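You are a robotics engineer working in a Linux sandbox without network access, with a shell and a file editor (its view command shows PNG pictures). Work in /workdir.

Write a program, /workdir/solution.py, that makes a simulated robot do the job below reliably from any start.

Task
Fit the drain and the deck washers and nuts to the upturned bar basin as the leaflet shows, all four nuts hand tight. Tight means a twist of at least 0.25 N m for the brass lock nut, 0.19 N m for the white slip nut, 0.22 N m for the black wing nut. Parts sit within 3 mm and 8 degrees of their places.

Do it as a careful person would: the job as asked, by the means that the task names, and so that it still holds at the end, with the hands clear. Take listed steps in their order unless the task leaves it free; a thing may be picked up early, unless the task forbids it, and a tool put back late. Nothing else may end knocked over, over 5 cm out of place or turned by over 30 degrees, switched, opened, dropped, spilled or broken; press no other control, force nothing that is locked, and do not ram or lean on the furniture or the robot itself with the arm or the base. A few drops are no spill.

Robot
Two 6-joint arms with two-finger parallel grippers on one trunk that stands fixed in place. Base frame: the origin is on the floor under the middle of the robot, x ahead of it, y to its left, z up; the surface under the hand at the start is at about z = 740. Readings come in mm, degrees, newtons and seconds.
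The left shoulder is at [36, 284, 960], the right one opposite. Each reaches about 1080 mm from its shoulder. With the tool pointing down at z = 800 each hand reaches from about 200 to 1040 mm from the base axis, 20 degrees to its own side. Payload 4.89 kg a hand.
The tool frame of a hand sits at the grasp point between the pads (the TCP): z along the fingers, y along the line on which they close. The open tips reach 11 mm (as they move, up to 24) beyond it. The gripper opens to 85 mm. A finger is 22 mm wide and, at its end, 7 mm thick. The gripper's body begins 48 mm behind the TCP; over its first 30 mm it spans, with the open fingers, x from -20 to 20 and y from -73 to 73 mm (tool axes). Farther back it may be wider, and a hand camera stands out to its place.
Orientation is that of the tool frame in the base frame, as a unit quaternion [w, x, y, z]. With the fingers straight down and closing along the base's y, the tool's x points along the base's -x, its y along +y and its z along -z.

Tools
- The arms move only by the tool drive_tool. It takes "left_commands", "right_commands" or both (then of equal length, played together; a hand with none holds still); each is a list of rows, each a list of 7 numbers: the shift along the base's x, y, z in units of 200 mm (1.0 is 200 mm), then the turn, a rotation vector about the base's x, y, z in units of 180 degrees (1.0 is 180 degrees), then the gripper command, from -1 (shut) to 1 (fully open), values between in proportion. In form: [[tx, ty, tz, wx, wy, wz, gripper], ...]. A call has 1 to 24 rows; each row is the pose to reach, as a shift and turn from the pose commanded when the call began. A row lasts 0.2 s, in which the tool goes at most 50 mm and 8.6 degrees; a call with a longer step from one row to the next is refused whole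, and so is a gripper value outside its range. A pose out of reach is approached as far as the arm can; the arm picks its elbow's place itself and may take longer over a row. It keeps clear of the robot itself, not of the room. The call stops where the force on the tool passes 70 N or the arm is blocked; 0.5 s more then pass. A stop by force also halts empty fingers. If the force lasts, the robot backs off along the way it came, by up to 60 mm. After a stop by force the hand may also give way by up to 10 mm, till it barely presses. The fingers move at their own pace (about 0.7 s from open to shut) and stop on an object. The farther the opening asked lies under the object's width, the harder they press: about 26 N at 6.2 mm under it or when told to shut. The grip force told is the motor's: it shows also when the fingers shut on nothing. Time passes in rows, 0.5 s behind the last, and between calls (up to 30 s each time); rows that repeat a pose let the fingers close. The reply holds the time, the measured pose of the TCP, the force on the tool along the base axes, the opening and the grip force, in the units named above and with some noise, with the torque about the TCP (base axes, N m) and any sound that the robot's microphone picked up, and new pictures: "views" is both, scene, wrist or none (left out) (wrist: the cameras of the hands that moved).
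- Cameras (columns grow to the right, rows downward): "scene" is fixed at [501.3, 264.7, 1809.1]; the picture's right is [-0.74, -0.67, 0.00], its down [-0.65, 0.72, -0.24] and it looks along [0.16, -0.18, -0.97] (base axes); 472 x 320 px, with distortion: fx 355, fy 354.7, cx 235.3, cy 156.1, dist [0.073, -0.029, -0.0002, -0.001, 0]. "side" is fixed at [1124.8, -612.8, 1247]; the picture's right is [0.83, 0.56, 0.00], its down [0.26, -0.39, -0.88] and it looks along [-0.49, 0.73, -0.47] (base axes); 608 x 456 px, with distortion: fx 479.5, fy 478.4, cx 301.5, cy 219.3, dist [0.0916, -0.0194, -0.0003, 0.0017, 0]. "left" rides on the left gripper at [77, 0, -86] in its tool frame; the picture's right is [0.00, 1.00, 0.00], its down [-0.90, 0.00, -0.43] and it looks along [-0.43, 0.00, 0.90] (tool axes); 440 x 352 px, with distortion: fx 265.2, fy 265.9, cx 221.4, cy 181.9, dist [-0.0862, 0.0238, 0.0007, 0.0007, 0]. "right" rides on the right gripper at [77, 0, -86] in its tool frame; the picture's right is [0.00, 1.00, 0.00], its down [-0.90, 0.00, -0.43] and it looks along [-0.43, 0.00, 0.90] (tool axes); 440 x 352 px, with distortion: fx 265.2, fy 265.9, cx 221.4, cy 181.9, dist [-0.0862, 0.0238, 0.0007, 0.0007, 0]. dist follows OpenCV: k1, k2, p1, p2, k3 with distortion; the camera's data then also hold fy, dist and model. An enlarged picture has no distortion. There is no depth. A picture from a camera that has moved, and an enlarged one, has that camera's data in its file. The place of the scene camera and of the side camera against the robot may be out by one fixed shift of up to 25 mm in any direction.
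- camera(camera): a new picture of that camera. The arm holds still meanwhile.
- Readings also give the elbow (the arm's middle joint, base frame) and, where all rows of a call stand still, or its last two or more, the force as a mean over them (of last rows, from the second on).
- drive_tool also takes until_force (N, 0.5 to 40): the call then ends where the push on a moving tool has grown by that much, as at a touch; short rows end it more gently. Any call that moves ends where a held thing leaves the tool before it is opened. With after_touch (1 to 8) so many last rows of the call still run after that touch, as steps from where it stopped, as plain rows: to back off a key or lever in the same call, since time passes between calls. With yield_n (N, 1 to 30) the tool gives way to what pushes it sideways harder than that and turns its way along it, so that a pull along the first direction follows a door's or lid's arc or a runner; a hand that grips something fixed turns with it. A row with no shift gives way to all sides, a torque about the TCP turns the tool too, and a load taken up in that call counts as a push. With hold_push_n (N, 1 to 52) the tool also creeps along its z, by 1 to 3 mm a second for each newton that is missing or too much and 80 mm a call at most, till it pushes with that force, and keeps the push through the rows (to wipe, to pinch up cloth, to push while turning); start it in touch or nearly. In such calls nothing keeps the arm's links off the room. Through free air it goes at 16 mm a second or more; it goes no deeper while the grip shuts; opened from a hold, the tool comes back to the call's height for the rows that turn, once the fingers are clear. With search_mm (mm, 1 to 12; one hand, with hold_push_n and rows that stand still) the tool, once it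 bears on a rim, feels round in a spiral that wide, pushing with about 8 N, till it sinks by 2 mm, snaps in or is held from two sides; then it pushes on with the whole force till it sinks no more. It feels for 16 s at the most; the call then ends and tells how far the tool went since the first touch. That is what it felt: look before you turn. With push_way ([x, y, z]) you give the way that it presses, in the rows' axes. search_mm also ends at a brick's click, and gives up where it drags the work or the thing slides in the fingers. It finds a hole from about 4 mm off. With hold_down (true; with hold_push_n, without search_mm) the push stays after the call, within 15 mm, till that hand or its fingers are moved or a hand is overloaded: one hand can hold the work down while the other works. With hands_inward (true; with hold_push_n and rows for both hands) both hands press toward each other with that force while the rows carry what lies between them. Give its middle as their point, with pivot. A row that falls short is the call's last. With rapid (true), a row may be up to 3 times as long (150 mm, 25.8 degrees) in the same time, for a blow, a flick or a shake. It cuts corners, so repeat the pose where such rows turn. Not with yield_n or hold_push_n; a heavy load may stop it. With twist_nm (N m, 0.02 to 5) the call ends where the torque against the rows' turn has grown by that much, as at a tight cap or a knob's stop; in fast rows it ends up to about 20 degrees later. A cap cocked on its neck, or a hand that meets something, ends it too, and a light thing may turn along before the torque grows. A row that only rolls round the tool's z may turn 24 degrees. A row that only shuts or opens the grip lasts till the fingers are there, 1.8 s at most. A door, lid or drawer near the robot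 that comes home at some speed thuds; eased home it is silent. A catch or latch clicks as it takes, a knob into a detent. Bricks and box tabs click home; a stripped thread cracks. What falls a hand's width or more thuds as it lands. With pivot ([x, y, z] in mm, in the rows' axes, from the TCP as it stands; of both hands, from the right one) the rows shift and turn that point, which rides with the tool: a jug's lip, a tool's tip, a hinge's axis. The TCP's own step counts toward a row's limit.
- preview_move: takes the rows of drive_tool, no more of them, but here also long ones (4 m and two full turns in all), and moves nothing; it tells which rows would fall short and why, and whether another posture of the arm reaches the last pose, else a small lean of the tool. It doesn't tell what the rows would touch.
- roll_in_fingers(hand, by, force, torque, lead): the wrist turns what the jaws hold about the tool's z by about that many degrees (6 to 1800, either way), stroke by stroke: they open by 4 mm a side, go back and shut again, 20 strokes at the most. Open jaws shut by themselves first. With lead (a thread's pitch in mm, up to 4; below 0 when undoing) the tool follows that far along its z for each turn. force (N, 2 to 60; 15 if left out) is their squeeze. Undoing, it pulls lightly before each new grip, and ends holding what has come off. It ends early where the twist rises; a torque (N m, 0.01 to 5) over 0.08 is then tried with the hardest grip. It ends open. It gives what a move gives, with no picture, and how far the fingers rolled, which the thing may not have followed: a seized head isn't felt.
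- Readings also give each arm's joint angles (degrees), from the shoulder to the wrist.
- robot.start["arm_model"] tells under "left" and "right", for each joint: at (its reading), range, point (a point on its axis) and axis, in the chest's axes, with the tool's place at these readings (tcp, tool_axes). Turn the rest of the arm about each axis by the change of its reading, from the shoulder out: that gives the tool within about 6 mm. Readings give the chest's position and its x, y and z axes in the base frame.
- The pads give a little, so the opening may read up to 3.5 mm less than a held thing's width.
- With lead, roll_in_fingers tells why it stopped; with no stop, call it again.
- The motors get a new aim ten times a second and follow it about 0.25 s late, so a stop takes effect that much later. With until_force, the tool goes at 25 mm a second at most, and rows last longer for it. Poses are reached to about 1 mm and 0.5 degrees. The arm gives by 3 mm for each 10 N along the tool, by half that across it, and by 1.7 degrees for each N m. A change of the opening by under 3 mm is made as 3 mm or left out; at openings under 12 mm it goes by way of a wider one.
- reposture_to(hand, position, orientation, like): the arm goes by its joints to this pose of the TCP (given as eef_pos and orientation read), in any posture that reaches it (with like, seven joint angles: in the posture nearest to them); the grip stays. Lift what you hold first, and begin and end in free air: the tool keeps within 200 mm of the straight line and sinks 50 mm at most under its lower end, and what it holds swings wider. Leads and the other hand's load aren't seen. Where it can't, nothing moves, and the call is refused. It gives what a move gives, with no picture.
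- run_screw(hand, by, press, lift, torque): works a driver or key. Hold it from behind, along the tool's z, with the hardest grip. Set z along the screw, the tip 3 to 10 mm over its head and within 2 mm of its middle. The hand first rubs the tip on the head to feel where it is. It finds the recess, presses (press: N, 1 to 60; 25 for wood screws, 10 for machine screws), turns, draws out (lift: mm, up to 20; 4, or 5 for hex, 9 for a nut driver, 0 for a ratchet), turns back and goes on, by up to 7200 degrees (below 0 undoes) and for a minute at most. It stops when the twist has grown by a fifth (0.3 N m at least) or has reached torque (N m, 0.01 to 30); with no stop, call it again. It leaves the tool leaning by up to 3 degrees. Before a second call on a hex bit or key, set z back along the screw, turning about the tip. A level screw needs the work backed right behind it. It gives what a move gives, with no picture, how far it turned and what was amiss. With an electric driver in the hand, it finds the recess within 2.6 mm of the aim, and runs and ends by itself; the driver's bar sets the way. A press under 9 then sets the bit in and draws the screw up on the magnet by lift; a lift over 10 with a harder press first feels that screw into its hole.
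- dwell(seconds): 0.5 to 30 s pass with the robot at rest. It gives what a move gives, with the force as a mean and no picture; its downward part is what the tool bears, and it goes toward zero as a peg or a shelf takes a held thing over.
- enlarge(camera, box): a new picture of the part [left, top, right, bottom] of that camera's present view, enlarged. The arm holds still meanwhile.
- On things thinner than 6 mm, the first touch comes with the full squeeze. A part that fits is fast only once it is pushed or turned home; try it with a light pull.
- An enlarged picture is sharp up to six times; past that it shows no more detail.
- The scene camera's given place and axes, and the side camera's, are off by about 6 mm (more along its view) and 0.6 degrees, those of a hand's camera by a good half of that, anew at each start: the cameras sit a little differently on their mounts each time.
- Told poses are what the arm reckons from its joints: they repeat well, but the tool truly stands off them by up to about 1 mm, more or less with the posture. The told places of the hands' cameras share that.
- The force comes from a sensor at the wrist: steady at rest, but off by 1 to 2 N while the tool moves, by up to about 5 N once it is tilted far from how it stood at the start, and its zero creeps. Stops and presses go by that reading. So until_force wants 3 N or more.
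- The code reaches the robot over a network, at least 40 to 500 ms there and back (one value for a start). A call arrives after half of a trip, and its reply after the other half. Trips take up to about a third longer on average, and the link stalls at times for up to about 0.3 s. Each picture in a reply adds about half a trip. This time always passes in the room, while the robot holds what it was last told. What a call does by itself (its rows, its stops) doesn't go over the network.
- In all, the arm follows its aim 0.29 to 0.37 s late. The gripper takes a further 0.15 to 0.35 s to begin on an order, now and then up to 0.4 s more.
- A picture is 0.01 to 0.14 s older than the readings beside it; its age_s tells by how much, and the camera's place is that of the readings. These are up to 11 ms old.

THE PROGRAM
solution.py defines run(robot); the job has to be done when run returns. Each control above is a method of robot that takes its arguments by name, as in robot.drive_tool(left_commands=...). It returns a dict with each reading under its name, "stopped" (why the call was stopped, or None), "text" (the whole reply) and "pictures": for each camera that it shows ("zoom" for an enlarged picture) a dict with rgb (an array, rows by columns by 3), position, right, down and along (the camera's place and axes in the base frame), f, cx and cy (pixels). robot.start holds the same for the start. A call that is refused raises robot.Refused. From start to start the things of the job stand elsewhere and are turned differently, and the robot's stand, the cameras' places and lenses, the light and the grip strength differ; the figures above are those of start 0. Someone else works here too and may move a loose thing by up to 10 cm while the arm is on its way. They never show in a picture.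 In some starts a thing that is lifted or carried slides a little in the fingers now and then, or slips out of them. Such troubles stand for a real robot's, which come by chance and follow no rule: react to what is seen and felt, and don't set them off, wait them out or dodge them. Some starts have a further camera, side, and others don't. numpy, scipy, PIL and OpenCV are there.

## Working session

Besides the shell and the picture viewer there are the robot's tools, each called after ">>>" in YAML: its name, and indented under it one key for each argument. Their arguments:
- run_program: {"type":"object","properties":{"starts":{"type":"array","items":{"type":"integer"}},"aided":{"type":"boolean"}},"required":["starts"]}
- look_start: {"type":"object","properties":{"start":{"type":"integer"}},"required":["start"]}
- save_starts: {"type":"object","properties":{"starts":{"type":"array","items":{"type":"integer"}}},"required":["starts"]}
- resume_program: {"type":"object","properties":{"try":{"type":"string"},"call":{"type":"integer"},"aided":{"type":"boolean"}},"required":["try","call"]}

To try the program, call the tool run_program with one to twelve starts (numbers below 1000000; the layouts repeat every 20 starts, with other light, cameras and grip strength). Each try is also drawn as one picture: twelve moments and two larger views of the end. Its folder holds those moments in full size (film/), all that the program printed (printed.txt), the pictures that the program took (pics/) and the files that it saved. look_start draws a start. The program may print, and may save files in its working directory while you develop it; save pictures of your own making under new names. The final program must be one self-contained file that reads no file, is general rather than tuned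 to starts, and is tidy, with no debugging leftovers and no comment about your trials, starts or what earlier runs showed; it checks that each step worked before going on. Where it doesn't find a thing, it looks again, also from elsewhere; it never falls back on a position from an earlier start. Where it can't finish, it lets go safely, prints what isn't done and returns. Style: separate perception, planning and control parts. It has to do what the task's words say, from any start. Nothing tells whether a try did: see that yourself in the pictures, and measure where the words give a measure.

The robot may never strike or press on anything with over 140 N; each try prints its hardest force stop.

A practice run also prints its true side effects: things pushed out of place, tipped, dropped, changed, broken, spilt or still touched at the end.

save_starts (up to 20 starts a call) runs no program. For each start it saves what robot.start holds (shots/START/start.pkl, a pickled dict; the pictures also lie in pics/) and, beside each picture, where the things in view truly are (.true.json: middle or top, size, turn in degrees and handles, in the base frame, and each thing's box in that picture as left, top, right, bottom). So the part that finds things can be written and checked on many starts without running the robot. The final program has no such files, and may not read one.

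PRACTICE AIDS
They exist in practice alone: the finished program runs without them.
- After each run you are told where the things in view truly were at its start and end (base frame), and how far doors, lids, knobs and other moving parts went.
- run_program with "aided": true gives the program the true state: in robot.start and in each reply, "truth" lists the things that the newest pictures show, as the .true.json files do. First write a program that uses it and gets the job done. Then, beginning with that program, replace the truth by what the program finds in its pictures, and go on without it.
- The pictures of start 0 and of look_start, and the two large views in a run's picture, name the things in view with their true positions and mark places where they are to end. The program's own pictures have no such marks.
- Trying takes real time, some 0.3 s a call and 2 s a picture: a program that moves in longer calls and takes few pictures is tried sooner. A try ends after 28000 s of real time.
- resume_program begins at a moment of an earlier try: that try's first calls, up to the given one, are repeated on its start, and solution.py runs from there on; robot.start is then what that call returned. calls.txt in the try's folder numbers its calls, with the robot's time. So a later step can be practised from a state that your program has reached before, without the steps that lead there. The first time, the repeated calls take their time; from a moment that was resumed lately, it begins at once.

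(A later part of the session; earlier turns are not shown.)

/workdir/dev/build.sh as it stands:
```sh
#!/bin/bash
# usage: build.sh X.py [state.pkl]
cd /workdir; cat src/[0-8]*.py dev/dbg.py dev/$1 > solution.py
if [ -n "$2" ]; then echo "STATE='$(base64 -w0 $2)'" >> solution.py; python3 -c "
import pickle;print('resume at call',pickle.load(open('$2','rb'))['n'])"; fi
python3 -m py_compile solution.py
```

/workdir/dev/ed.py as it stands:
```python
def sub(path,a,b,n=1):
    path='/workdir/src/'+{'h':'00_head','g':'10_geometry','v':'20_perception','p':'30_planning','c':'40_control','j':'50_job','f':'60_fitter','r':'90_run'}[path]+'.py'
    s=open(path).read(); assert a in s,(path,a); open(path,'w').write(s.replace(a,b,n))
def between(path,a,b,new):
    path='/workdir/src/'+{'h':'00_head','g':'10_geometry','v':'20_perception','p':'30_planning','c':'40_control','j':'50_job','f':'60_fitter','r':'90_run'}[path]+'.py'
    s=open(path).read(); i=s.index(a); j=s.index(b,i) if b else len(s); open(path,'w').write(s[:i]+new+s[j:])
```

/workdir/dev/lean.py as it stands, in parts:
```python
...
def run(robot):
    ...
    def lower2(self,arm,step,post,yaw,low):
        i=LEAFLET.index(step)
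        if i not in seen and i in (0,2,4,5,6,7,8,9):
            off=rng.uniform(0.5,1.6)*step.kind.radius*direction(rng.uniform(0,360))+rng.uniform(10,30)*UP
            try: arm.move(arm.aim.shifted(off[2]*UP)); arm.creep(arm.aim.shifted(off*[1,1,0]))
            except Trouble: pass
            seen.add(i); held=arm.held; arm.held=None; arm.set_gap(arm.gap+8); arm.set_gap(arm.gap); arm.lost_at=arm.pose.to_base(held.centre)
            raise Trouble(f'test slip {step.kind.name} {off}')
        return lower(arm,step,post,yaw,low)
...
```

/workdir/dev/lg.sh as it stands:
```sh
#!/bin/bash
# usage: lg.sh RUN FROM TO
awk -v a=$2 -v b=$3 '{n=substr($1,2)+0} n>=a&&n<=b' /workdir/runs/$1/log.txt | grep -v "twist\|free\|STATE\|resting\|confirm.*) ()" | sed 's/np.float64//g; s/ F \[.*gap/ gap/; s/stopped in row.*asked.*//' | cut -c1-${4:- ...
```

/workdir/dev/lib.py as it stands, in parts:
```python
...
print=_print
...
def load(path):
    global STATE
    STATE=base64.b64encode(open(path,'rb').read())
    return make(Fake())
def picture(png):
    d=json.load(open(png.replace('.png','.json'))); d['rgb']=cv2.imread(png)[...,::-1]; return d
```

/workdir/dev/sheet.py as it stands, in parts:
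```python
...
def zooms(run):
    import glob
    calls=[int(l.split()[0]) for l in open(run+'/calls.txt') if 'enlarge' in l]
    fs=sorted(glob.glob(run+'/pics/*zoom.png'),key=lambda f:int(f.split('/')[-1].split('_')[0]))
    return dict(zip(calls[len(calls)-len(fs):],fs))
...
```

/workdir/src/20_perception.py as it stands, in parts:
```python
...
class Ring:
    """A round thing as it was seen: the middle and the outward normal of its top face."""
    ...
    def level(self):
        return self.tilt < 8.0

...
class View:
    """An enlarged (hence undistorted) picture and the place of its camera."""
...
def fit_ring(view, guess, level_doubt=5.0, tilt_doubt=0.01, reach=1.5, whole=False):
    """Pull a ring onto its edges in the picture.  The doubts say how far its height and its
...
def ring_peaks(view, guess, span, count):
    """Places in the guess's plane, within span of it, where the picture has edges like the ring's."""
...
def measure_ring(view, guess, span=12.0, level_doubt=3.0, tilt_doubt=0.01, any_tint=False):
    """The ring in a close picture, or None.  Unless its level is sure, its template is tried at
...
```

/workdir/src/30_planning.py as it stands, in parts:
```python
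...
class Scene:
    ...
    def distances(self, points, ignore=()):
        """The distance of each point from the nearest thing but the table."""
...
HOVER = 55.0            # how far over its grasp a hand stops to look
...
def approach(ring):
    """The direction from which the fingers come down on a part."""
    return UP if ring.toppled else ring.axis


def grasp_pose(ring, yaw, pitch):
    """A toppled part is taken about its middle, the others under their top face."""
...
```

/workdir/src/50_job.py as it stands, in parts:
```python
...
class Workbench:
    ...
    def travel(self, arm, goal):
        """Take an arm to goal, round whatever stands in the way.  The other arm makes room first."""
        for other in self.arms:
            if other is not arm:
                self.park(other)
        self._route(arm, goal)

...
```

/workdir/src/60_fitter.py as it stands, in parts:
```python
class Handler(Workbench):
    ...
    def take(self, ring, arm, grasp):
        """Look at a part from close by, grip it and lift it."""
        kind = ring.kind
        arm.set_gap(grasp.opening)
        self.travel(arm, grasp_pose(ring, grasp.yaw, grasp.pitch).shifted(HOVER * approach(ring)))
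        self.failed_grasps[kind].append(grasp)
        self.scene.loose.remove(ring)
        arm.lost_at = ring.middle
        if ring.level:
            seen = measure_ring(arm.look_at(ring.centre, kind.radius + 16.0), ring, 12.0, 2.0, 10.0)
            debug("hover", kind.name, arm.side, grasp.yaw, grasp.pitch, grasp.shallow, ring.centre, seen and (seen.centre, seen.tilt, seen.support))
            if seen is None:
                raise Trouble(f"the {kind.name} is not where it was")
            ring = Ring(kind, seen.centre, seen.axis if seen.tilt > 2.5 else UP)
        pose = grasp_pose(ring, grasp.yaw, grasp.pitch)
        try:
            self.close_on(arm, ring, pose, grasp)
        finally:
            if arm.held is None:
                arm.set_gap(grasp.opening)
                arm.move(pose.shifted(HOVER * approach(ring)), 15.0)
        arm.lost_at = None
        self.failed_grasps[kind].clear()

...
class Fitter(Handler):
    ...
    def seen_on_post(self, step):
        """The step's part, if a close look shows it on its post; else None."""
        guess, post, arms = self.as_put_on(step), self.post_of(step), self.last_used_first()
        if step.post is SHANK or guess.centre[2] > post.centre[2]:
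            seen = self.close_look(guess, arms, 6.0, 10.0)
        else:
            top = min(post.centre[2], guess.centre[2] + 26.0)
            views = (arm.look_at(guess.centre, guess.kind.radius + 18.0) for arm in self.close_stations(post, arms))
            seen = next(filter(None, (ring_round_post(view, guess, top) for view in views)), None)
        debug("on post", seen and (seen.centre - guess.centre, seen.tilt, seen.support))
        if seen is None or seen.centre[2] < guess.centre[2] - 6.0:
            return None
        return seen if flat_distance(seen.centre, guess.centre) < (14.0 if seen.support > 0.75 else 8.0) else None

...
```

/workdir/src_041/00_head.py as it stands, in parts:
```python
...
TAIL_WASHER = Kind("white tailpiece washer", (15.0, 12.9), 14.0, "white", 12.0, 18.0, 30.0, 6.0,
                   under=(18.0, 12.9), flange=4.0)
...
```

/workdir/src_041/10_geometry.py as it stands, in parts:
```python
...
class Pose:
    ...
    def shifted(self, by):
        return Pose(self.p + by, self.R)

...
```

View /workdir/tmp/a.png

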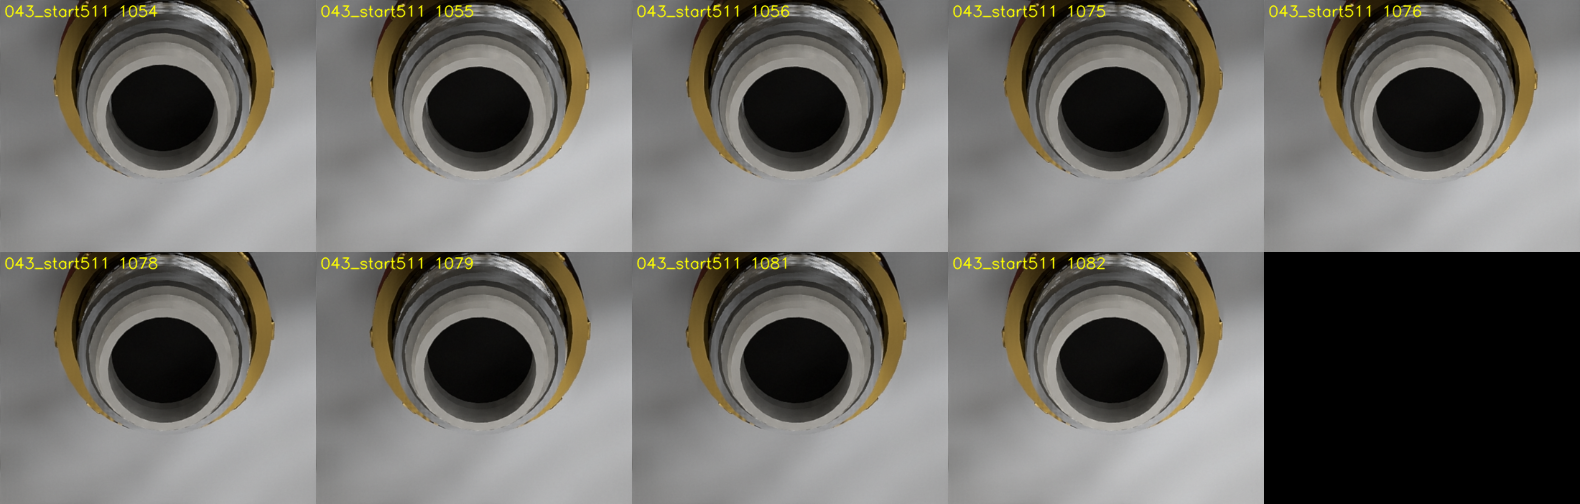

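```bash
cd /workdir/dev; cat > t21.py <<'EOF'
from lib import *
from sheet import *
import lib
lib.debug=lambda *a:None
j=load('../runs/042_start511/state_trouble1009.pkl'); z=zooms('../runs/043_start511'); cor=j.arms[0].correction
g=Ring(TAIL_WASHER,np.array([848.3,83.9,913.]))
f=lambda r:r and (np.round(r.centre-g.centre,1).tolist(),round(r.tilt,1),round(r.support,2))
for k in (1054,1055,1056,1075,1076,1078,1081,1082):
    v=View(picture(z[k]),cor); print(k,f(measure_ring(v,g,12.,3.,5.,True)))
    if len(sys.argv)>1:
      for p in ring_peaks(v,g,12.,2):
        s=fit_ring(v,p,0.3,0.01,reach=1.0)
        print('    peak',f(p),'loose',f(fit_ring(v,p,20.,5.,reach=1.0)),'stiff',f(s),'then',f(fit_ring(v,s,20.,5.,reach=0.6)))
EOF
python3 t21.py a; grep -n "def measure_ring" -A24 ../src/20_perception.py | head -30; head -30 t13.py
```

```text
1054 ([1.3, 0.5, -4.4], 6.8, 0.62)
    peak ([-3.5, -1.4, 0.0], 0.0, 0.8) loose ([-3.8, -1.6, 1.1], 2.5, 0.49) stiff ([-3.7, -1.2, 0.0], 0.0, 0.46) then ([-3.6, -1.1, -0.5], 3.0, 0.47)
    peak ([2.5, -1.0, 0.0], 0.0, 0.67) loose ([1.9, -2.0, 3.1], 2.2, 0.51) stiff ([2.7, -1.1, 0.0], 0.0, 0.42) then ([2.0, -1.9, 2.8], 2.6, 0.47)
1055 ([1.3, 0.5, -4.5], 6.8, 0.61)
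    peak ([-3.5, -1.8, 0.0], 0.0, 0.78) loose ([-4.3, -3.0, 4.1], 2.9, 0.51) stiff ([-3.7, -1.9, 0.0], 0.0, 0.45) then ([-3.7, -1.9, 0.2], 1.9, 0.49)
    peak ([2.5, -1.0, 0.0], 0.0, 0.67) loose ([2.0, -1.8, 3.2], 2.4, 0.51) stiff ([2.9, -0.9, -0.0], 0.0, 0.45) then ([2.2, -1.5, 2.6], 3.2, 0.51)
1056 ([1.5, 0.6, -5.1], 6.2, 0.61)
    peak ([-3.5, -1.8, 0.0], 0.0, 0.78) loose ([-4.4, -3.1, 4.6], 3.4, 0.49) stiff ([-3.7, -1.8, 0.0], 0.0, 0.46) then ([-3.6, -1.8, 0.0], 1.8, 0.44)
    peak ([2.5, -1.0, 0.0], 0.0, 0.68) loose ([2.0, -1.8, 3.0], 1.5, 0.48) stiff ([2.9, -0.9, 0.0], 0.0, 0.45) then ([2.1, -1.5, 2.7], 3.3, 0.52)
1075 ([1.3, 0.9, -5.5], 5.7, 0.61)
    peak ([-3.5, -2.8, 0.0], 0.0, 0.78) loose ([-3.8, -3.3, 1.2], 3.0, 0.52) stiff ([-3.5, -3.2, 0.0], 0.0, 0.54) then ([-3.6, -3.2, 0.6], 1.6, 0.54)
    peak ([2.1, -0.7, 0.0], 0.0, 0.67) loose ([1.8, -1.7, 2.9], 1.6, 0.47) stiff ([2.2, -0.9, 0.0], 0.0, 0.41) then ([2.0, -1.1, 0.7], 1.5, 0.41)
1076 ([1.1, 0.7, -4.9], 6.9, 0.63)
    peak ([-3.9, -2.5, 0.0], 0.0, 0.78) loose ([-3.9, -2.5, -0.7], 1.7, 0.52) stiff ([-3.9, -2.6, -0.0], 0.0, 0.51) then ([-3.7, -2.2, -1.7], 1.7, 0.52)
    peak ([2.1, -1.0, 0.0], 0.0, 0.67) loose ([1.6, -1.8, 3.2], 2.6, 0.51) stiff ([2.3, -0.8, 0.0], 0.0, 0.45) then ([1.8, -1.3, 2.2], 2.2, 0.5)
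1078 ([-1.4, -0.7, -2.6], 6.1, 0.57)
    peak ([-3.9, -2.5, 0.0], 0.0, 0.77) loose ([-4.2, -2.8, 0.9], 3.3, 0.49) stiff ([-4.0, -2.6, -0.0], 0.0, 0.45) then ([-3.9, -2.4, -0.7], 2.4, 0.52)
    peak ([2.1, -1.0, 0.0], 0.0, 0.67) loose ([1.6, -1.8, 3.0], 2.9, 0.46) stiff ([2.2, -0.9, -0.0], 0.0, 0.36) then ([2.0, -1.0, 0.6], 2.2, 0.4)
1081 ([-4.8, -3.3, 6.9], 1.8, 0.58)
    peak ([-3.5, -3.2, 0.0], 0.0, 0.77) loose ([-3.7, -3.5, 0.4], 2.1, 0.57) stiff ([-3.6, -3.4, -0.0], 0.0, 0.6) then ([-3.5, -3.5, 0.1], 1.5, 0.61)
    peak ([2.1, -1.0, 0.0], 0.0, 0.67) loose ([1.6, -1.9, 3.4], 2.7, 0.48) stiff ([2.2, -0.9, -0.0], 0.0, 0.38) then ([2.0, -1.2, 1.6], 3.1, 0.48)
1082 ([-4.0, -3.7, 1.4], 3.4, 0.56)
    peak ([-3.5, -3.2, 0.0], 0.0, 0.78) loose ([-4.0, -3.8, 1.9], 2.9, 0.57) stiff ([-3.6, -3.4, -0.0], 0.0, 0.6) then ([-3.6, -3.4, -0.4], 1.3, 0.56)
    peak ([2.1, -1.0, 0.0], 0.0, 0.67) loose ([1.6, -1.8, 3.1], 3.3, 0.44) stiff ([2.1, -1.0, -0.0], 0.0, 0.36) then ([2.1, -0.8, -0.2], 1.1, 0.41)
307:def measure_ring(view, guess, span=12.0, level_doubt=3.0, tilt_doubt=0.01, any_tint=False):
308-    """The ring in a close picture, or None.  Unless its level is sure, its template is tried at
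309-    several distances; where it is found at about the guess's level, it is drawn toward that level."""
310-    sure = level_doubt < 1.0
311-    sight = unit(guess.centre - view.camera.p)
312-    step = 0.5 * np.linalg.norm(guess.centre - view.camera.p) / guess.kind.edges[0]
313-    best = None
314-    for farther in (0.0,) if sure else (0.0, step, -step, 2.2 * step, -2.2 * step):
315-        for peak in ring_peaks(view, Ring(guess.kind, guess.centre + farther * sight, guess.axis), span, 2):
316-            ring = fit_ring(view, peak, level_doubt if sure else 20.0, tilt_doubt, reach=1.0)
317-            if (any_tint or tint_matches(view, ring)) and (best is None or ring.support > best.support):
318-                best = ring
319-        if best is not None and best.support > 0.7:
320-            break
321-    if best is None or best.support < 0.4:
322-        return None
323-    sight = best.centre - view.camera.p
324-    level = best.centre + sight * ((guess.centre - best.centre) @ best.axis) / (sight @ best.axis)
325-    if np.linalg.norm(level - best.centre) < 0.5 * step:
326-        return fit_ring(view, Ring(best.kind, level, best.axis), level_doubt, tilt_doubt, reach=0.6)
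327-    return best
328-
329-
330-def ring_round_post(view, guess, top):
331-    """The ring round a post, at the guess or higher up to top, by as much of it as the post leaves in view; or None."""
from lib import *
from sheet import *
import re,lib
lib.debug=lambda *a:None
# every confirm / inspect picture of the gasket and the red ring before they were touched
kinds={k.name:k for k in PART_COUNTS}
rows=[]
for run in sorted(glob.glob('../runs/03[3-7]_*')):
    log=open(run+'/log.txt').read(); z=zooms(run)
    num=lambda s:np.array([float(x) for x in s.split()])
    cor={m[1]:num(m[2]) for m in re.finditer(r'calibrated (\w+) [^\[]*\[([^\]]*)\]',log)}
    if len(cor)<2: continue
    for name in ('black drain gasket','red friction ring'):
        h=re.search(r'\[(\d+) \d+s\] hover '+name+r' (left|right) [^\[]*\[([^\]]*)\] \(\[([^\]]*)\]',log)
        if not h: continue
        P=num(h[4]); k=kinds[name]
        for m in re.finditer(r'\[(\d+) \d+s\] (confirm \(\(|resting )'+name,log):
            n=int(m[1])
            if n>int(h[1]) or n not in z or (run,n,name) in [r[:3] for r in rows]: continue
            p=picture(z[n]); side='left' if '_left' in z[n] or P[1]>0 else 'right'
            v=View(p,cor[side])
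            if not v.shows(v.project(P),50): continue
            a=measure_ring(v,Ring(k,np.r_[P[:2],740+k.lying_height]),10.,4.,15.)
            b=find_resting(v,k,np.r_[P[:2],744.],18.)
            f=lambda r:r and (round(r.centre[2]-740-k.lying_height,1),round(r.tilt),round(r.support,2))
            rows.append((run,n,name,f(a),f(b))); print(run[8:],n,name[:5],f(a),f(b))
```

```bash
cd /workdir/dev; python3 - <<'EOF'
from ed import *
sub('v','''        for peak in ring_peaks(view, Ring(guess.kind, guess.centre + farther * sight, guess.axis), span, 2):
            ring = fit_ring(view, peak, level_doubt if sure else 20.0, tilt_doubt, reach=1.0)
''','''        start = Ring(guess.kind, guess.centre + farther * sight, guess.axis)
        for peak in ring_peaks(view, start, span, 2) + ring_peaks(view, start, 2.0, 1):
            ring = fit_ring(view, peak, level_doubt if sure else 20.0, tilt_doubt, reach=1.0)
''')
sub('v','''    """The ring in a close picture, or None.  Unless its level is sure, its template is tried at
    several distances; where it is found at about the guess's level, it is drawn toward that level."""''','''    """The ring in a close picture, or None.  Its template is tried within span of the guess and right
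    by it; unless its level is sure, at several distances.  Where it is found at about the guess's
    level, it is drawn toward that level."""''')
EOF
python3 t21.py; cat drop.py
```

```text
1054 ([0.4, -0.0, 0.4], 0.2, 0.89)
1055 ([0.4, -0.0, 0.3], 0.3, 0.84)
1056 ([0.4, -0.0, 0.4], 0.2, 0.85)
1075 ([0.2, 0.2, 0.3], 0.2, 0.86)
1076 ([0.1, 0.2, 0.3], 0.4, 0.86)
1078 ([0.1, 0.1, 0.4], 0.1, 0.86)
1081 ([0.1, 0.1, 0.5], 0.2, 0.88)
1082 ([0.1, 0.1, 0.5], 0.2, 0.84)
import dataclasses, random
def where(job,kind,tag):
    r=job.arms[0].robot; r.camera(camera='scene')
    debug('TRUTH',tag,[(np.array(t['centre']),t.get('tilt')) for t in r.last.get('truth',[]) if t['name']==kind.name])
def drop(job,arm,step,rng):
    post=job.post_of(step); plan=plan_seat(job.scene,arm.kinematics,arm.held,post,step) or (0,0)
    goal=sighting_pose(job.scene,arm.kinematics,arm.held,post,step,plan[0]) or over_post(job.scene,arm.held,post,step.entry+60,0)
    route=plan_route(job.scene,arm.kinematics,arm.aim,goal,arm.points())
    poses,last=[],arm.aim
    for corner,laps in route[:2]:
        if laps or not last.near(corner): poses+=line(last,corner,laps=laps)+[corner]
        last=corner
    poses=poses[:24]; k=min(len(poses)-1,rng.randint(1,6)); poses=poses[:k+4]
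    rows=[[*((p.p-arm.aim.p)/200.),*(rotvec_of(p.R@arm.aim.R.T)/180.),2*min(85,(arm.asked_gap if i<k else arm.gap+8))/85-1] for i,p in enumerate(poses)]
    kind=arm.held.kind
    arm._read(arm.robot.drive_tool(**{arm.side+'_commands':np.array(rows).tolist()}))
    arm.aim=arm.pose if arm.reply['stopped'] else poses[-1]; arm.asked_gap=min(85,arm.gap)
    arm.held=None; arm.lost_at=arm.pose.p; arm.rest(1.5)
    job.park(arm); where(job,kind,f'dropped {kind.name} row {k}')
def get(job,step):
    for _ in range(4):
        try:
            job.recover(step)
            holder=next((a for a in job.arms if a.held is not None),None)
            if holder: job.put_down(holder)
            return job.fetch(step)
        except Trouble as t:
            debug('TROUBLE',t); troubled(job)
            if 'not found' in str(t): break
    return None
def run(robot):
    job=make(robot); rng=random.Random(int(robot.start['left_eef_pos'][0]*10))
    job.survey()
    for arm in job.arms: job.calibrate(arm)
    res=[]
    for i,times in PLAN(rng):
        step=LEAFLET[i]
        if step.post not in (SHANK,DRAIN): step=dataclasses.replace(step,post=DRAIN,entry=173.,carry=167.,seat=165.)
        keep=None
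        if PART_COUNTS[step.kind]==2:
            same=[r for r in job.scene.loose if r.kind is step.kind]
            if len(same)<2: continue
        arm=get(job,step); marks=''
        if arm is None: res.append(f'{i}:cannot'); continue
        if PART_COUNTS[step.kind]==2:
            keep=next(r for r in job.scene.loose if r.kind is step.kind); job.scene.loose.remove(keep); job.scene.fitted.append(keep)
        for _ in range(times):
            try: drop(job,arm,step,rng)
            except Trouble as t: debug('TROUBLE in drop',t)
            arm=get(job,step); marks+='+' if arm else '-'
            debug('RESULT',step.kind.name,bool(arm))
            if arm is None:
                where(job,step.kind,'failed'); job.scene.loose=[r for r in job.scene.loose if r.kind is not step.kind or job.scene.fitted.append(r)]
                if job.missing(): job.scene.fitted.append(Ring(step.kind,np.array([0,0,0.])))
                break
        res.append(f'{i}:{marks}')
        if arm is not None:
            try: job.put_down(arm)
            except Trouble as t: debug('TROUBLE',t)
        if keep: job.scene.fitted.remove(keep); job.scene.loose.append(keep)
    print(*res)
```

```bash
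cd /workdir/dev; sed -i 's/i in (0,2,4,5,6,7,8,9)/i in (0,4,5,6,7,9)/' lean.py; ./build.sh lean.py; python3 final.py /workdir/tmp/final.py
```

```text
undefined set()
2222 lines; long: []
```

>>> run_program:
  starts: [502,504,506,514,515,517]
  aided: false

```text
start 502: the program ran to its end; ended at 3051 s after 1279 calls; force stops 0; side effects: none; picture: runs/044_start502/film.png
truly, at the start (base frame, mm): upturned bar basin middle [811.0, -80.0, 822.0], turned -91.0 degrees; black drain gasket middle [650.0, 210.0, 754.0], turned -90.0 degrees; red friction ring middle [749.0, 206.0, 753.0], turned -93.0 degrees; white tailpiece washer middle [781.0, 159.0, 746.0], turned -63.0 degrees; chrome tailpiece middle [850.0, -309.0, 790.0], turned -1.0 degrees; steel deck washer middle [658.0, -280.0, 753.0], turned -90.0 degrees; steel deck washer middle [726.0, -280.0, 753.0], turned -90.0 degrees; brass lock nut middle [652.0, 392.0, 746.0], turned 81.0 degrees; white slip nut middle [650.0, -390.0, 748.0], turned -28.0 degrees; black wing nut middle [579.0, 170.0, 758.0], turned 94.0 degrees; black wing nut middle [920.0, -422.0, 758.0], turned -33.0 degrees
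truly, at the end (base frame, mm): upturned bar basin middle [811.0, -79.0, 822.0], turned -91.0 degrees; black drain gasket middle [852.0, -80.0, 870.0], turned -113.0 degrees; red friction ring middle [853.0, -80.0, 873.0], turned -62.0 degrees; white tailpiece washer middle [1054.0, 248.0, 748.0], turned -76.0 degrees; chrome tailpiece middle [850.0, -309.0, 790.0], turned -1.0 degrees; steel deck washer middle [687.0, -3.0, 749.0], turned -29.0 degrees; steel deck washer middle [685.0, -154.0, 749.0], turned -62.0 degrees; brass lock nut middle [853.0, -80.0, 880.0], turned 103.0 degrees; white slip nut middle [650.0, -390.0, 748.0], turned -28.0 degrees; black wing nut middle [687.0, -3.0, 768.0], turned 170.0 degrees; black wing nut middle [685.0, -153.0, 768.0], turned -7.0 degrees
[118] Trying again: test slip steel deck washer [  4.3 -25.1  27.5].
[485] Trying again: test slip black drain gasket [ 38.  -22.   15.6].
[567] Trying again: test slip red friction ring [  4.4 -28.9  17. ].
[621] Trying again: the red friction ring has shifted in the fingers.
[679] Trying again: test slip brass lock nut [14.3 37.3 29.1].
[810] Trying again: test slip white tailpiece washer [17.  16.3 25.6].
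[1007] Trying again: no way was found to take the white tailpiece washer.
[1014] Trying again: no way was found to take the white tailpiece washer.
[1030] Trying again: no way was found to take the white tailpiece washer.
[1034] Trying again: no way was found to take the white tailpiece washer.
[1278] Stopping the white tailpiece washer was not found

start 504: the program ran to its end; ended at 2844 s after 1156 calls; force stops 0; side effects: none; picture: runs/044_start504/film.png
truly, at the start (base frame, mm): upturned bar basin middle [775.0, 68.0, 822.0], turned -81.0 degrees; black drain gasket middle [645.0, 307.0, 754.0], turned -88.0 degrees; red friction ring middle [740.0, 310.0, 753.0], turned -90.0 degrees; white tailpiece washer middle [557.0, 351.0, 746.0], turned -112.0 degrees; chrome tailpiece middle [848.0, -267.0, 790.0], turned 3.0 degrees; steel deck washer middle [658.0, -180.0, 753.0], turned -90.0 degrees; steel deck washer middle [726.0, -180.0, 753.0], turned -90.0 degrees; brass lock nut middle [755.0, 442.0, 746.0], turned -142.0 degrees; white slip nut middle [775.0, -328.0, 748.0], turned 75.0 degrees; black wing nut middle [853.0, 442.0, 758.0], turned 31.0 degrees; black wing nut middle [864.0, -196.0, 758.0], turned -104.0 degrees
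truly, at the end (base frame, mm): upturned bar basin middle [774.0, 68.0, 822.0], turned -81.0 degrees; black drain gasket middle [815.0, 75.0, 870.0], turned 16.0 degrees; red friction ring middle [816.0, 75.0, 873.0], turned -6.0 degrees; white tailpiece washer middle [805.0, 83.0, 910.0], turned -71.0 degrees; chrome tailpiece middle [848.0, -267.0, 790.0], turned 3.0 degrees; steel deck washer middle [639.0, 123.0, 749.0], turned -157.0 degrees; steel deck washer middle [662.0, -25.0, 749.0], turned -84.0 degrees; brass lock nut middle [816.0, 75.0, 880.0], turned -43.0 degrees; white slip nut middle [775.0, -328.0, 748.0], turned 75.0 degrees; black wing nut middle [639.0, 124.0, 768.0], turned -14.0 degrees; black wing nut middle [662.0, -25.0, 768.0], turned 170.0 degrees
[97] Trying again: test slip steel deck washer [19.9 -0.8 19.8].
[333] Trying again: the fingers missed the black wing nut.
[486] Trying again: test slip black drain gasket [-20.9 -27.5  27.6].
[571] Trying again: test slip red friction ring [-3.  17.4 24.3].
[654] Trying again: test slip brass lock nut [-4.6 22.7 24.5].
[698] Trying again: the brass lock nut slipped out of the left hand.
[832] Trying again: test slip white tailpiece washer [-11.3   8.4  29.8].
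[1155] Stopping the white tailpiece washer was not found

start 506: the program ran to its end; ended at 2564 s after 1076 calls; force stops 0; side effects: none; picture: runs/044_start506/film.png
truly, at the start (base frame, mm): upturned bar basin middle [673.0, -61.0, 822.0], turned -95.0 degrees; black drain gasket middle [600.0, 210.0, 754.0], turned -90.0 degrees; red friction ring middle [697.0, 211.0, 753.0], turned -92.0 degrees; white tailpiece washer middle [811.0, 372.0, 746.0], turned 70.0 degrees; chrome tailpiece middle [559.0, -367.0, 790.0], turned 172.0 degrees; steel deck washer middle [608.0, -280.0, 753.0], turned -90.0 degrees; steel deck washer middle [672.0, -283.0, 753.0], turned -92.0 degrees; brass lock nut middle [892.0, 352.0, 746.0], turned -133.0 degrees; white slip nut middle [777.0, -512.0, 748.0], turned 76.0 degrees; black wing nut middle [836.0, 154.0, 758.0], turned -79.0 degrees; black wing nut middle [812.0, -374.0, 758.0], turned 52.0 degrees
truly, at the end (base frame, mm): upturned bar basin middle [673.0, -61.0, 822.0], turned -95.0 degrees; black drain gasket middle [716.0, -66.0, 870.0], turned -147.0 degrees; red friction ring middle [715.0, -64.0, 873.0], turned -50.0 degrees; white tailpiece washer middle [715.0, -65.0, 907.0], turned -75.0 degrees; chrome tailpiece middle [715.0, -65.0, 955.0], turned -175.0 degrees; steel deck washer middle [555.0, 24.0, 749.0], turned 115.0 degrees; steel deck washer middle [542.0, -125.0, 749.0], turned -53.0 degrees; brass lock nut middle [715.0, -65.0, 880.0], turned -90.0 degrees; white slip nut middle [715.0, -65.0, 903.0], turned -64.0 degrees; black wing nut middle [555.0, 24.0, 768.0], turned -6.0 degrees; black wing nut middle [542.0, -125.0, 768.0], turned -9.0 degrees
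[128] Trying again: test slip steel deck washer [-16.4  -5.7  28. ].
[472] Trying again: test slip black drain gasket [24.2 -5.9 27.8].
[560] Trying again: test slip red friction ring [ 15.2 -20.6  12.9].
[647] Trying again: test slip brass lock nut [ -0.4 -44.7  12.6].
[783] Trying again: test slip white tailpiece washer [-5.2 17.5 13.3].
[911] Trying again: test slip white slip nut [12.9 20.9 17. ].
[1075] ALL DONE

start 514: the program ran to its end; ended at 3140 s after 1150 calls; force stops 0; side effects: none; picture: runs/044_start514/film.png
truly, at the start (base frame, mm): upturned bar basin middle [805.0, -59.0, 822.0], turned -96.0 degrees; black drain gasket middle [647.0, 207.0, 754.0], turned -93.0 degrees; red friction ring middle [766.0, 210.0, 753.0], turned -97.0 degrees; white tailpiece washer middle [914.0, 199.0, 746.0], turned -12.0 degrees; chrome tailpiece middle [842.0, -372.0, 790.0], turned -20.0 degrees; steel deck washer middle [655.0, -275.0, 753.0], turned -90.0 degrees; steel deck washer middle [724.0, -277.0, 753.0], turned -90.0 degrees; brass lock nut middle [556.0, 198.0, 746.0], turned -12.0 degrees; white slip nut middle [795.0, -528.0, 748.0], turned -158.0 degrees; black wing nut middle [721.0, 420.0, 758.0], turned -21.0 degrees; black wing nut middle [883.0, -284.0, 758.0], turned -5.0 degrees
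truly, at the end (base frame, mm): upturned bar basin middle [804.0, -59.0, 822.0], turned -96.0 degrees; black drain gasket middle [846.0, -64.0, 870.0], turned -136.0 degrees; red friction ring middle [846.0, -63.0, 873.0], turned 94.0 degrees; white tailpiece washer middle [847.0, -63.0, 907.0], turned 7.0 degrees; chrome tailpiece middle [846.0, -63.0, 955.0], turned -20.0 degrees; steel deck washer middle [687.0, 29.0, 749.0], turned -36.0 degrees; steel deck washer middle [673.0, -120.0, 749.0], turned -50.0 degrees; brass lock nut middle [846.0, -63.0, 880.0], turned 68.0 degrees; white slip nut middle [846.0, -63.0, 903.0], turned -54.0 degrees; black wing nut middle [672.0, -121.0, 768.0], turned -6.0 degrees; black wing nut middle [688.0, 28.0, 768.0], turned -18.0 degrees
[125] Trying again: test slip steel deck washer [-8.4 -7.  22. ].
[150] Trying again: the fingers missed the steel deck washer.
[166] Trying again: the fingers missed the steel deck washer.
[183] Trying again: the steel deck washer slipped out of the left hand.
[500] Trying again: test slip black drain gasket [-38.   11.2  18.6].
[580] Trying again: test slip red friction ring [42.4  2.1 13.3].
[602] Trying again: the red friction ring slipped out of the right hand.
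[694] Trying again: test slip brass lock nut [-39.6 -12.2  25.9].
[841] Trying again: test slip white tailpiece washer [-11.   10.7  24.7].
[985] Trying again: test slip white slip nut [ -0.7 -29.7  19.7].
[1149] ALL DONE

start 515: the program ran to its end; ended at 2975 s after 1164 calls; force stops 0; side effects: none; picture: runs/044_start515/film.png
truly, at the start (base frame, mm): upturned bar basin middle [680.0, 102.0, 822.0], turned -90.0 degrees; black drain gasket middle [591.0, 362.0, 754.0], turned -86.0 degrees; red friction ring middle [668.0, 361.0, 753.0], turned -89.0 degrees; white tailpiece washer middle [497.0, 315.0, 746.0], turned -117.0 degrees; chrome tailpiece middle [872.0, -107.0, 790.0], turned 51.0 degrees; steel deck washer middle [608.0, -130.0, 753.0], turned -90.0 degrees; steel deck washer middle [676.0, -130.0, 753.0], turned -90.0 degrees; brass lock nut middle [536.0, 567.0, 746.0], turned 86.0 degrees; white slip nut middle [784.0, -266.0, 748.0], turned 15.0 degrees; black wing nut middle [867.0, 372.0, 758.0], turned -66.0 degrees; black wing nut middle [632.0, -268.0, 758.0], turned -119.0 degrees
truly, at the end (base frame, mm): upturned bar basin middle [680.0, 102.0, 822.0], turned -90.0 degrees; black drain gasket middle [722.0, 101.0, 870.0], turned -81.0 degrees; red friction ring middle [722.0, 102.0, 873.0], turned 2.0 degrees; white tailpiece washer middle [721.0, 101.0, 907.0], turned -115.0 degrees; chrome tailpiece middle [722.0, 102.0, 955.0], turned 14.0 degrees; steel deck washer middle [555.0, 178.0, 749.0], turned -144.0 degrees; steel deck washer middle [555.0, 28.0, 749.0], turned -131.0 degrees; brass lock nut middle [722.0, 102.0, 880.0], turned 51.0 degrees; white slip nut middle [572.0, 63.0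, 774.0], turned 0.0 degrees; black wing nut middle [555.0, 177.0, 768.0], turned -61.0 degrees; black wing nut middle [554.0, 27.0, 768.0], turned 125.0 degrees
[98] Trying again: test slip steel deck washer [14.3 15.  15.3].
[476] Trying again: test slip black drain gasket [29.1  8.5 11. ].
[562] Trying again: test slip red friction ring [-2.2 34.7 15.4].
[643] Trying again: test slip brass lock nut [36.3  1.8 16. ].
[660] Trying again: the brass lock nut slipped out of the left hand.
[678] Trying again: the brass lock nut slipped out of the left hand.
[947] Trying again: test slip white tailpiece washer [-8.2  5.8 23.9].
[1009] Trying again: the white slip nut slipped out of the right hand.
[1053] Trying again: the white slip nut slipped out of the right hand.
[1120] Trying again: test slip white slip nut [-23.9 -26.6  10.3].
[1136] Trying again: no way was found to take the white slip nut.
[1141] Trying again: no way was found to take the white slip nut.
[1145] Trying again: no way was found to take the white slip nut.
[1150] Trying again: no way was found to take the white slip nut.
[1154] Trying again: no way was found to take the white slip nut.
[1158] Trying again: no way was found to take the white slip nut.
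[1163] Trying again: no way was found to take the white slip nut.
[1163] Stopping the white slip nut could not be fitted

start 517: the program ran to its end; ended at 2752 s after 1095 calls; force stops 0; side effects: none; picture: runs/044_start517/film.png
truly, at the start (base frame, mm): upturned bar basin middle [674.0, 43.0, 822.0], turned -86.0 degrees; black drain gasket middle [600.0, 310.0, 754.0], turned -90.0 degrees; red friction ring middle [697.0, 311.0, 753.0], turned -90.0 degrees; white tailpiece washer middle [915.0, 390.0, 746.0], turned -11.0 degrees; chrome tailpiece middle [626.0, -345.0, 790.0], turned 55.0 degrees; steel deck washer middle [608.0, -180.0, 753.0], turned -90.0 degrees; steel deck washer middle [676.0, -180.0, 753.0], turned -90.0 degrees; brass lock nut middle [681.0, 508.0, 746.0], turned 78.0 degrees; white slip nut middle [914.0, -246.0, 748.0], turned -147.0 degrees; black wing nut middle [697.0, 431.0, 758.0], turned -52.0 degrees; black wing nut middle [502.0, -186.0, 758.0], turned 139.0 degrees
truly, at the end (base frame, mm): upturned bar basin middle [672.0, 42.0, 822.0], turned -86.0 degrees; black drain gasket middle [715.0, 44.0, 870.0], turned -15.0 degrees; red friction ring middle [714.0, 44.0, 873.0], turned -78.0 degrees; white tailpiece washer middle [714.0, 44.0, 907.0], turned 42.0 degrees; chrome tailpiece middle [714.0, 44.0, 955.0], turned 55.0 degrees; steel deck washer middle [542.0, 108.0, 749.0], turned 94.0 degrees; steel deck washer middle [552.0, -42.0, 749.0], turned -130.0 degrees; brass lock nut middle [714.0, 45.0, 880.0], turned 4.0 degrees; white slip nut middle [714.0, 45.0, 903.0], turned 12.0 degrees; black wing nut middle [552.0, -42.0, 768.0], turned -7.0 degrees; black wing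 nut middle [542.0, 108.0, 768.0], turned 167.0 degrees
[111] Trying again: test slip steel deck washer [-24.2   9.2  26.5].
[446] Trying again: test slip black drain gasket [ -5.  -15.3  16.8].
[536] Trying again: test slip red friction ring [-27.4  -2.   25.3].
[630] Trying again: test slip brass lock nut [ 8.6 21.1 15.1].
[672] Trying again: the brass lock nut slipped out of the left hand.
[776] Trying again: test slip white tailpiece washer [ 19.7 -11.7  27.4].
[917] Trying again: test slip white slip nut [42.3  3.1 25.5].
[930] Trying again: the left arm has no free way.
[937] Trying again: the left arm has no free way.
[1094] ALL DONE
```

```bash
cd /workdir/dev; ./lg.sh 044_start504 832 842 | cut -c1-160; echo; ./lg.sh 044_start504 310 345 | cut -c1-190; echo; ./lg.sh 042_start511 190 212 | cut -c1-190; echo; ./lg.sh 044_start517 917 960 | grep -v "round post" | cut -c1-190
```

```text
[832 1986s] PRINT Trying again: test slip white tailpiece washer [-11.3   8.4  29.8].
[836 2004s] on post ([-12.    9.9   7.2], 3.01, 0.72)
[838 2008s] inspect [816.5  75.4 868. ] left
[840 2016s] inspect [816.5  75.4 868. ] left

[311 736s] sight black wing nut ([0.  0.5 1.2], 0.14, 0.98)
[316 750s] touch left 0.00 -62.87 0.41 [-0.4 -1.5  0.6]
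[318 753s] SECURED black wing nut 0.41
[327 794s] hover black wing nut right 76.23 0.00 0.00 [ 864.1 -195.5  776. ] ([ 864.6 -195.   775.7], 0.32, 0.98)
[330 800s] down False -0.4 p [ 864.7 -194.6  783. ] yaw 76.03 gap 44.00 
[333 805s] PRINT Trying again: the fingers missed the black wing nut.
[337 818s] confirm ((black wing nut, 0.65)) ((black wing nut, [ 793.8 -192.3  773.1], 1.33, 0.91))
[344 845s] hover black wing nut right 78.40 0.00 0.00 [ 793.6 -192.3  776. ] ([ 793.9 -192.1  775.7], 0.35, 0.98)

[192 425s] touch right 0.00 -39.97 -0.79 [-0.3  0.   1. ]
[194 428s] SECURED steel deck washer -0.79
[201 458s] hover black wing nut right 48.45 0.00 0.00 [ 875.8 -337.8  776. ] ([ 875.7 -337.4  775.9], 0.04, 0.98)
[204 464s] down False 0.3 p [ 875.7 -337.6  783.9] yaw 48.31 gap 44.50 
[207 468s] PRINT Trying again: the fingers missed the black wing nut.
[211 480s] confirm ((black wing nut, 0.86)) ((black wing nut, [ 874.8 -260.7  774.9], 0.33, 0.95))

[917 2155s] PRINT Trying again: test slip white slip nut [42.3  3.1 25.5].
[925 2186s] inspect [771.6  48.6 868. ] left
[929 2207s] inspect [771.2  52.3 868. ] left
[929 2207s] aside white slip nut [770.4  52.5 875.8] 173.85 156.65 left Grasp(yaw=(-30.0), pitch=-12.0, opening=70.0, shallow=8.0, cost=(60.81711868598826))
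[936 2268s] inspect [770.4  52.5 868. ] left
[936 2268s] aside white slip nut [770.2  52.4 875.6] 177.11 -171.24 left Grasp(yaw=(-30.0), pitch=-12.0, opening=70.0, shallow=8.0, cost=(61.04081710138419))
[942 2325s] inspect [770.2  52.4 868. ] left
[942 2325s] aside white slip nut [770.2  52.1 875.8] 176.73 -163.96 left Grasp(yaw=(-140.0), pitch=22.0, opening=70.0, shallow=8.0, cost=(62.159804347698724))
[948 2357s] down False 0.4 p [774.   55.2 886.7] yaw -140.03 gap 69.90 
[954 2383s] put [ 650.  -275.   748.5] 180 1.8 p [ 645.9 -275.8  763.9] yaw 0.39 gap 54.00 
```

```bash
cd /workdir/dev; python3 - <<'EOF'
from ed import *
sub('f','''        self.travel(arm, grasp_pose(ring, grasp.yaw, grasp.pitch).shifted(HOVER * approach(ring)))
        self.failed_grasps[kind].append(grasp)
''','''        self.failed_grasps[kind].append(grasp)
        self.travel(arm, grasp_pose(ring, grasp.yaw, grasp.pitch).shifted(HOVER * approach(ring)))
''')
sub('f','(14.0 if seen.support > 0.75 else 8.0)','(19.0 if seen.support > 0.65 else 8.0)')
EOF
(cat drop.py; echo "def PLAN(rng): return [(7,2),(9,2),(6,1),(0,1),(2,1),(5,1),(4,1),(8,1)]") > drop2.py; ./build.sh drop2.py; cp -r ../src ../src_045
```

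```text
(no output)
```

>>> run_program:
  starts: [603,609,612,613,616,619]
  aided: false

```text
start 603: the program ran to its end; ended at 1677 s after 636 calls; force stops 0; side effects: none; picture: runs/045_start603/film.png
truly, at the start (base frame, mm): upturned bar basin middle [718.0, 96.0, 822.0], turned 98.0 degrees; black drain gasket middle [600.0, 360.0, 754.0], turned -90.0 degrees; red friction ring middle [690.0, 360.0, 753.0], turned -90.0 degrees; white tailpiece washer middle [707.0, 479.0, 754.0], turned -107.0 degrees; chrome tailpiece middle [645.0, -322.0, 790.0], turned -93.0 degrees; steel deck washer middle [608.0, -130.0, 753.0], turned -90.0 degrees; steel deck washer middle [676.0, -130.0, 753.0], turned -90.0 degrees; brass lock nut middle [738.0, 498.0, 746.0], turned 69.0 degrees; white slip nut middle [723.0, -210.0, 748.0], turned -66.0 degrees; black wing nut middle [856.0, 352.0, 758.0], turned 167.0 degrees; black wing nut middle [897.0, -234.0, 758.0], turned 120.0 degrees
truly, at the end (base frame, mm): 
[636] 7:++ 9:++ 6:+ 0:+ 2:+ 5:+ 4:- 8:+

start 609: the program ran to its end; ended at 1748 s after 635 calls; force stops 0; side effects: none; picture: runs/045_start609/film.png
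truly, at the start (base frame, mm): upturned bar basin middle [681.0, 90.0, 822.0], turned -175.0 degrees; black drain gasket middle [600.0, 360.0, 754.0], turned -90.0 degrees; red friction ring middle [740.0, 360.0, 753.0], turned -88.0 degrees; white tailpiece washer middle [528.0, 323.0, 746.0], turned -104.0 degrees; chrome tailpiece middle [848.0, -157.0, 790.0], turned 27.0 degrees; steel deck washer middle [611.0, -128.0, 753.0], turned -88.0 degrees; steel deck washer middle [676.0, -130.0, 753.0], turned -90.0 degrees; brass lock nut middle [659.0, 534.0, 746.0], turned 88.0 degrees; white slip nut middle [805.0, -293.0, 748.0], turned -48.0 degrees; black wing nut middle [804.0, 463.0, 758.0], turned -90.0 degrees; black wing nut middle [664.0, -254.0, 758.0], turned -10.0 degrees; leaflet middle [983.0, 200.0, 873.0], turned -87.0 degrees
truly, at the end (base frame, mm): 
[635] 7:++ 9:++ 6:+ 0:+ 2:+ 5:+ 4:+ 8:+

start 612: the program ran to its end; ended at 1535 s after 610 calls; force stops 0; side effects: none; picture: runs/045_start612/film.png
truly, at the start (base frame, mm): upturned bar basin middle [705.0, 137.0, 822.0], turned -90.0 degrees; black drain gasket middle [600.0, 410.0, 754.0], turned -90.0 degrees; red friction ring middle [752.0, 413.0, 753.0], turned -93.0 degrees; white tailpiece washer middle [554.0, 398.0, 752.0], turned -69.0 degrees; chrome tailpiece middle [624.0, -250.0, 790.0], turned 48.0 degrees; steel deck washer middle [609.0, -84.0, 753.0], turned -89.0 degrees; steel deck washer middle [676.0, -80.0, 753.0], turned -90.0 degrees; brass lock nut middle [692.0, 496.0, 746.0], turned -14.0 degrees; white slip nut middle [883.0, -261.0, 748.0], turned 67.0 degrees; black wing nut middle [501.0, 490.0, 758.0], turned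 -28.0 degrees; black wing nut middle [842.0, -85.0, 758.0], turned 86.0 degrees
truly, at the end (base frame, mm): 
[610] 7:++ 9:++ 6:+ 0:+ 2:+ 5:+ 4:+ 8:+

start 613: the program ran to its end; ended at 1532 s after 611 calls; force stops 0; side effects: none; picture: runs/045_start613/film.png
truly, at the start (base frame, mm): upturned bar basin middle [653.0, 95.0, 822.0], turned -89.0 degrees; black drain gasket middle [600.0, 360.0, 754.0], turned -90.0 degrees; red friction ring middle [712.0, 362.0, 753.0], turned -93.0 degrees; white tailpiece washer middle [751.0, 541.0, 746.0], turned 57.0 degrees; chrome tailpiece middle [630.0, -230.0, 790.0], turned 92.0 degrees; steel deck washer middle [608.0, -130.0, 753.0], turned -90.0 degrees; steel deck washer middle [676.0, -130.0, 753.0], turned -90.0 degrees; brass lock nut middle [526.0, 495.0, 746.0], turned 164.0 degrees; white slip nut middle [802.0, -162.0, 748.0], turned -71.0 degrees; black wing nut middle [885.0, 364.0, 758.0], turned 153.0 degrees; black wing nut middle [732.0, -251.0, 758.0], turned 104.0 degrees
truly, at the end (base frame, mm): upturned bar basin middle [653.0, 95.0, 822.0], turned -89.0 degrees; black drain gasket middle [650.0, 565.0, 742.0], turned 101.0 degrees; red friction ring middle [712.0, 361.0, 753.0], turned -94.0 degrees; white tailpiece washer middle [650.0, 460.0, 746.0], turned -103.0 degrees; chrome tailpiece middle [574.0, -245.0, 790.0], turned 23.0 degrees; steel deck washer middle [608.0, -130.0, 753.0], turned -105.0 degrees; steel deck washer middle [676.0, -130.0, 753.0], turned -90.0 degrees; brass lock nut middle [560.0, 505.0, 746.0], turned 168.0 degrees; white slip nut middle [650.0, -350.0, 748.0], turned 41.0 degrees; black wing nut middle [740.0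, 460.0, 758.0], turned -4.0 degrees; black wing nut middle [732.0, -251.0, 758.0], turned 104.0 degrees
[611] 7:++ 9:++ 6:+ 0:+ 2:+ 5:+ 4:+ 8:+

start 616: the program ran to its end; ended at 1906 s after 758 calls; force stops 0; side effects: none; picture: runs/045_start616/film.png
truly, at the start (base frame, mm): upturned bar basin middle [789.0, 72.0, 822.0], turned 173.0 degrees; black drain gasket middle [650.0, 310.0, 754.0], turned -90.0 degrees; red friction ring middle [740.0, 310.0, 753.0], turned -90.0 degrees; white tailpiece washer middle [819.0, 429.0, 746.0], turned 138.0 degrees; chrome tailpiece middle [613.0, -336.0, 790.0], turned -112.0 degrees; steel deck washer middle [658.0, -180.0, 753.0], turned -90.0 degrees; steel deck washer middle [726.0, -180.0, 753.0], turned -90.0 degrees; brass lock nut middle [980.0, 432.0, 746.0], turned -174.0 degrees; white slip nut middle [876.0, -168.0, 748.0], turned -36.0 degrees; black wing nut middle [729.0, 473.0, 758.0], turned 82.0 degrees; black wing nut middle [825.0, -279.0, 758.0], turned -72.0 degrees
truly, at the end (base frame, mm): upturned bar basin middle [789.0, 72.0, 822.0], turned 173.0 degrees; black drain gasket middle [560.0, 190.0, 742.0], turned 173.0 degrees; red friction ring middle [741.0, 309.0, 753.0], turned -91.0 degrees; white tailpiece washer middle [649.0, 431.0, 746.0], turned 112.0 degrees; chrome tailpiece middle [590.0, -395.0, 790.0], turned -39.0 degrees; steel deck washer middle [658.0, -180.0, 753.0], turned -90.0 degrees; steel deck washer middle [657.0, -180.0, 755.0], turned 136.0 degrees; brass lock nut middle [890.0, 445.0, 746.0], turned -170.0 degrees; white slip nut middle [711.0, -365.0, 748.0], turned -56.0 degrees; black wing nut middle [650.0, 520.0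, 758.0], turned -178.0 degrees; black wing nut middle [825.0, -279.0, 758.0], turned -72.0 degrees
[758] 7:++ 9:++ 6:+ 0:+ 2:+ 5:+ 4:+ 8:+

start 619: the program did not end by itself; ended at 12179 s after 4782 calls; force stops 0; side effects: barsink tail on the floor; picture: runs/045_start619/film.png
truly, at the start (base frame, mm): upturned bar basin middle [742.0, 102.0, 822.0], turned -83.0 degrees; black drain gasket middle [650.0, 360.0, 754.0], turned -90.0 degrees; red friction ring middle [740.0, 360.0, 753.0], turned -90.0 degrees; white tailpiece washer middle [746.0, 345.0, 760.0], turned 133.0 degrees; chrome tailpiece middle [805.0, -154.0, 790.0], turned 71.0 degrees; steel deck washer middle [655.0, -126.0, 753.0], turned -94.0 degrees; steel deck washer middle [726.0, -130.0, 753.0], turned -90.0 degrees; brass lock nut middle [714.0, 468.0, 746.0], turned 94.0 degrees; white slip nut middle [882.0, -244.0, 748.0], turned -151.0 degrees; black wing nut middle [866.0, 461.0, 758.0], turned 154.0 degrees; black wing nut middle [560.0, -223.0, 758.0], turned -26.0 degrees
truly, at the end (base frame, mm):
```

```bash
cd /workdir/dev; cat ../runs/045_start619/printed.txt | tail -3; grep -n "TROUBLE\|RESULT\|dropped" ../runs/045_start619/log.txt | tail -8 | cut -c1-150; ./lg.sh 045_start619 1200 1330 | cut -c1-170 | head -14; echo; grep "dropped black drain\|failed\|TROUBLE" ../runs/045_start603/log.txt | cut -c1-170 | tail -8
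```

```text
1247:[1471 3728s] RESULT black wing nut True
1416:[1756 4367s] TROUBLE the red friction ring was not found
1422:[1773 4438s] TRUTH dropped black drain gasket row 4 ()
1519:[1924 4781s] RESULT black drain gasket True
1526:[1947 4839s] TRUTH dropped chrome tailpiece row 5 ()
2173:[2941 7380s] TROUBLE the fingers missed the chrome tailpiece
2888:[4112 10308s] TROUBLE the chrome tailpiece could not be taken
3302:[4782 12178s] TROUBLE the chrome tailpiece could not be taken
[1201 3073s] inspect [ 811.7 -252.6  740. ] right
[1215 3111s] inspect [743.8 318.1 740. ] left
[1217 3115s] inspect [743.8 318.1 740. ] left
[1219 3119s] inspect [803.8 238.3 868. ] left
[1221 3122s] inspect [803.8 238.3 868. ] left
[1240 3168s] inspect [465.  391.8 740. ] left
[1242 3171s] inspect [465.  391.8 740. ] left
[1247 3180s] inspect [ 646.3 -279.7  740. ] right
[1249 3183s] inspect [ 646.3 -279.7  740. ] right
[1262 3215s] inspect [ 584.7 -122.4  740. ] right
[1264 3218s] inspect [ 584.7 -122.4  740. ] right
[1272 3236s] inspect [485.5 331.4 740. ] left
[1274 3239s] inspect [485.5 331.4 740. ] left
[1282 3257s] inspect [ 488.7 -193.1  740. ] right

[360 892s] TROUBLE the fingers missed the steel deck washer
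[481 1226s] TROUBLE the fingers missed the red friction ring
[541 1402s] TRUTH dropped black drain gasket row 5 ()
[558 1436s] TROUBLE no way was found to take the black drain gasket
[563 1470s] TROUBLE no way was found to take the black drain gasket
[568 1502s] TROUBLE no way was found to take the black drain gasket
[573 1535s] TROUBLE no way was found to take the black drain gasket
[574 1535s] TRUTH failed ()
```

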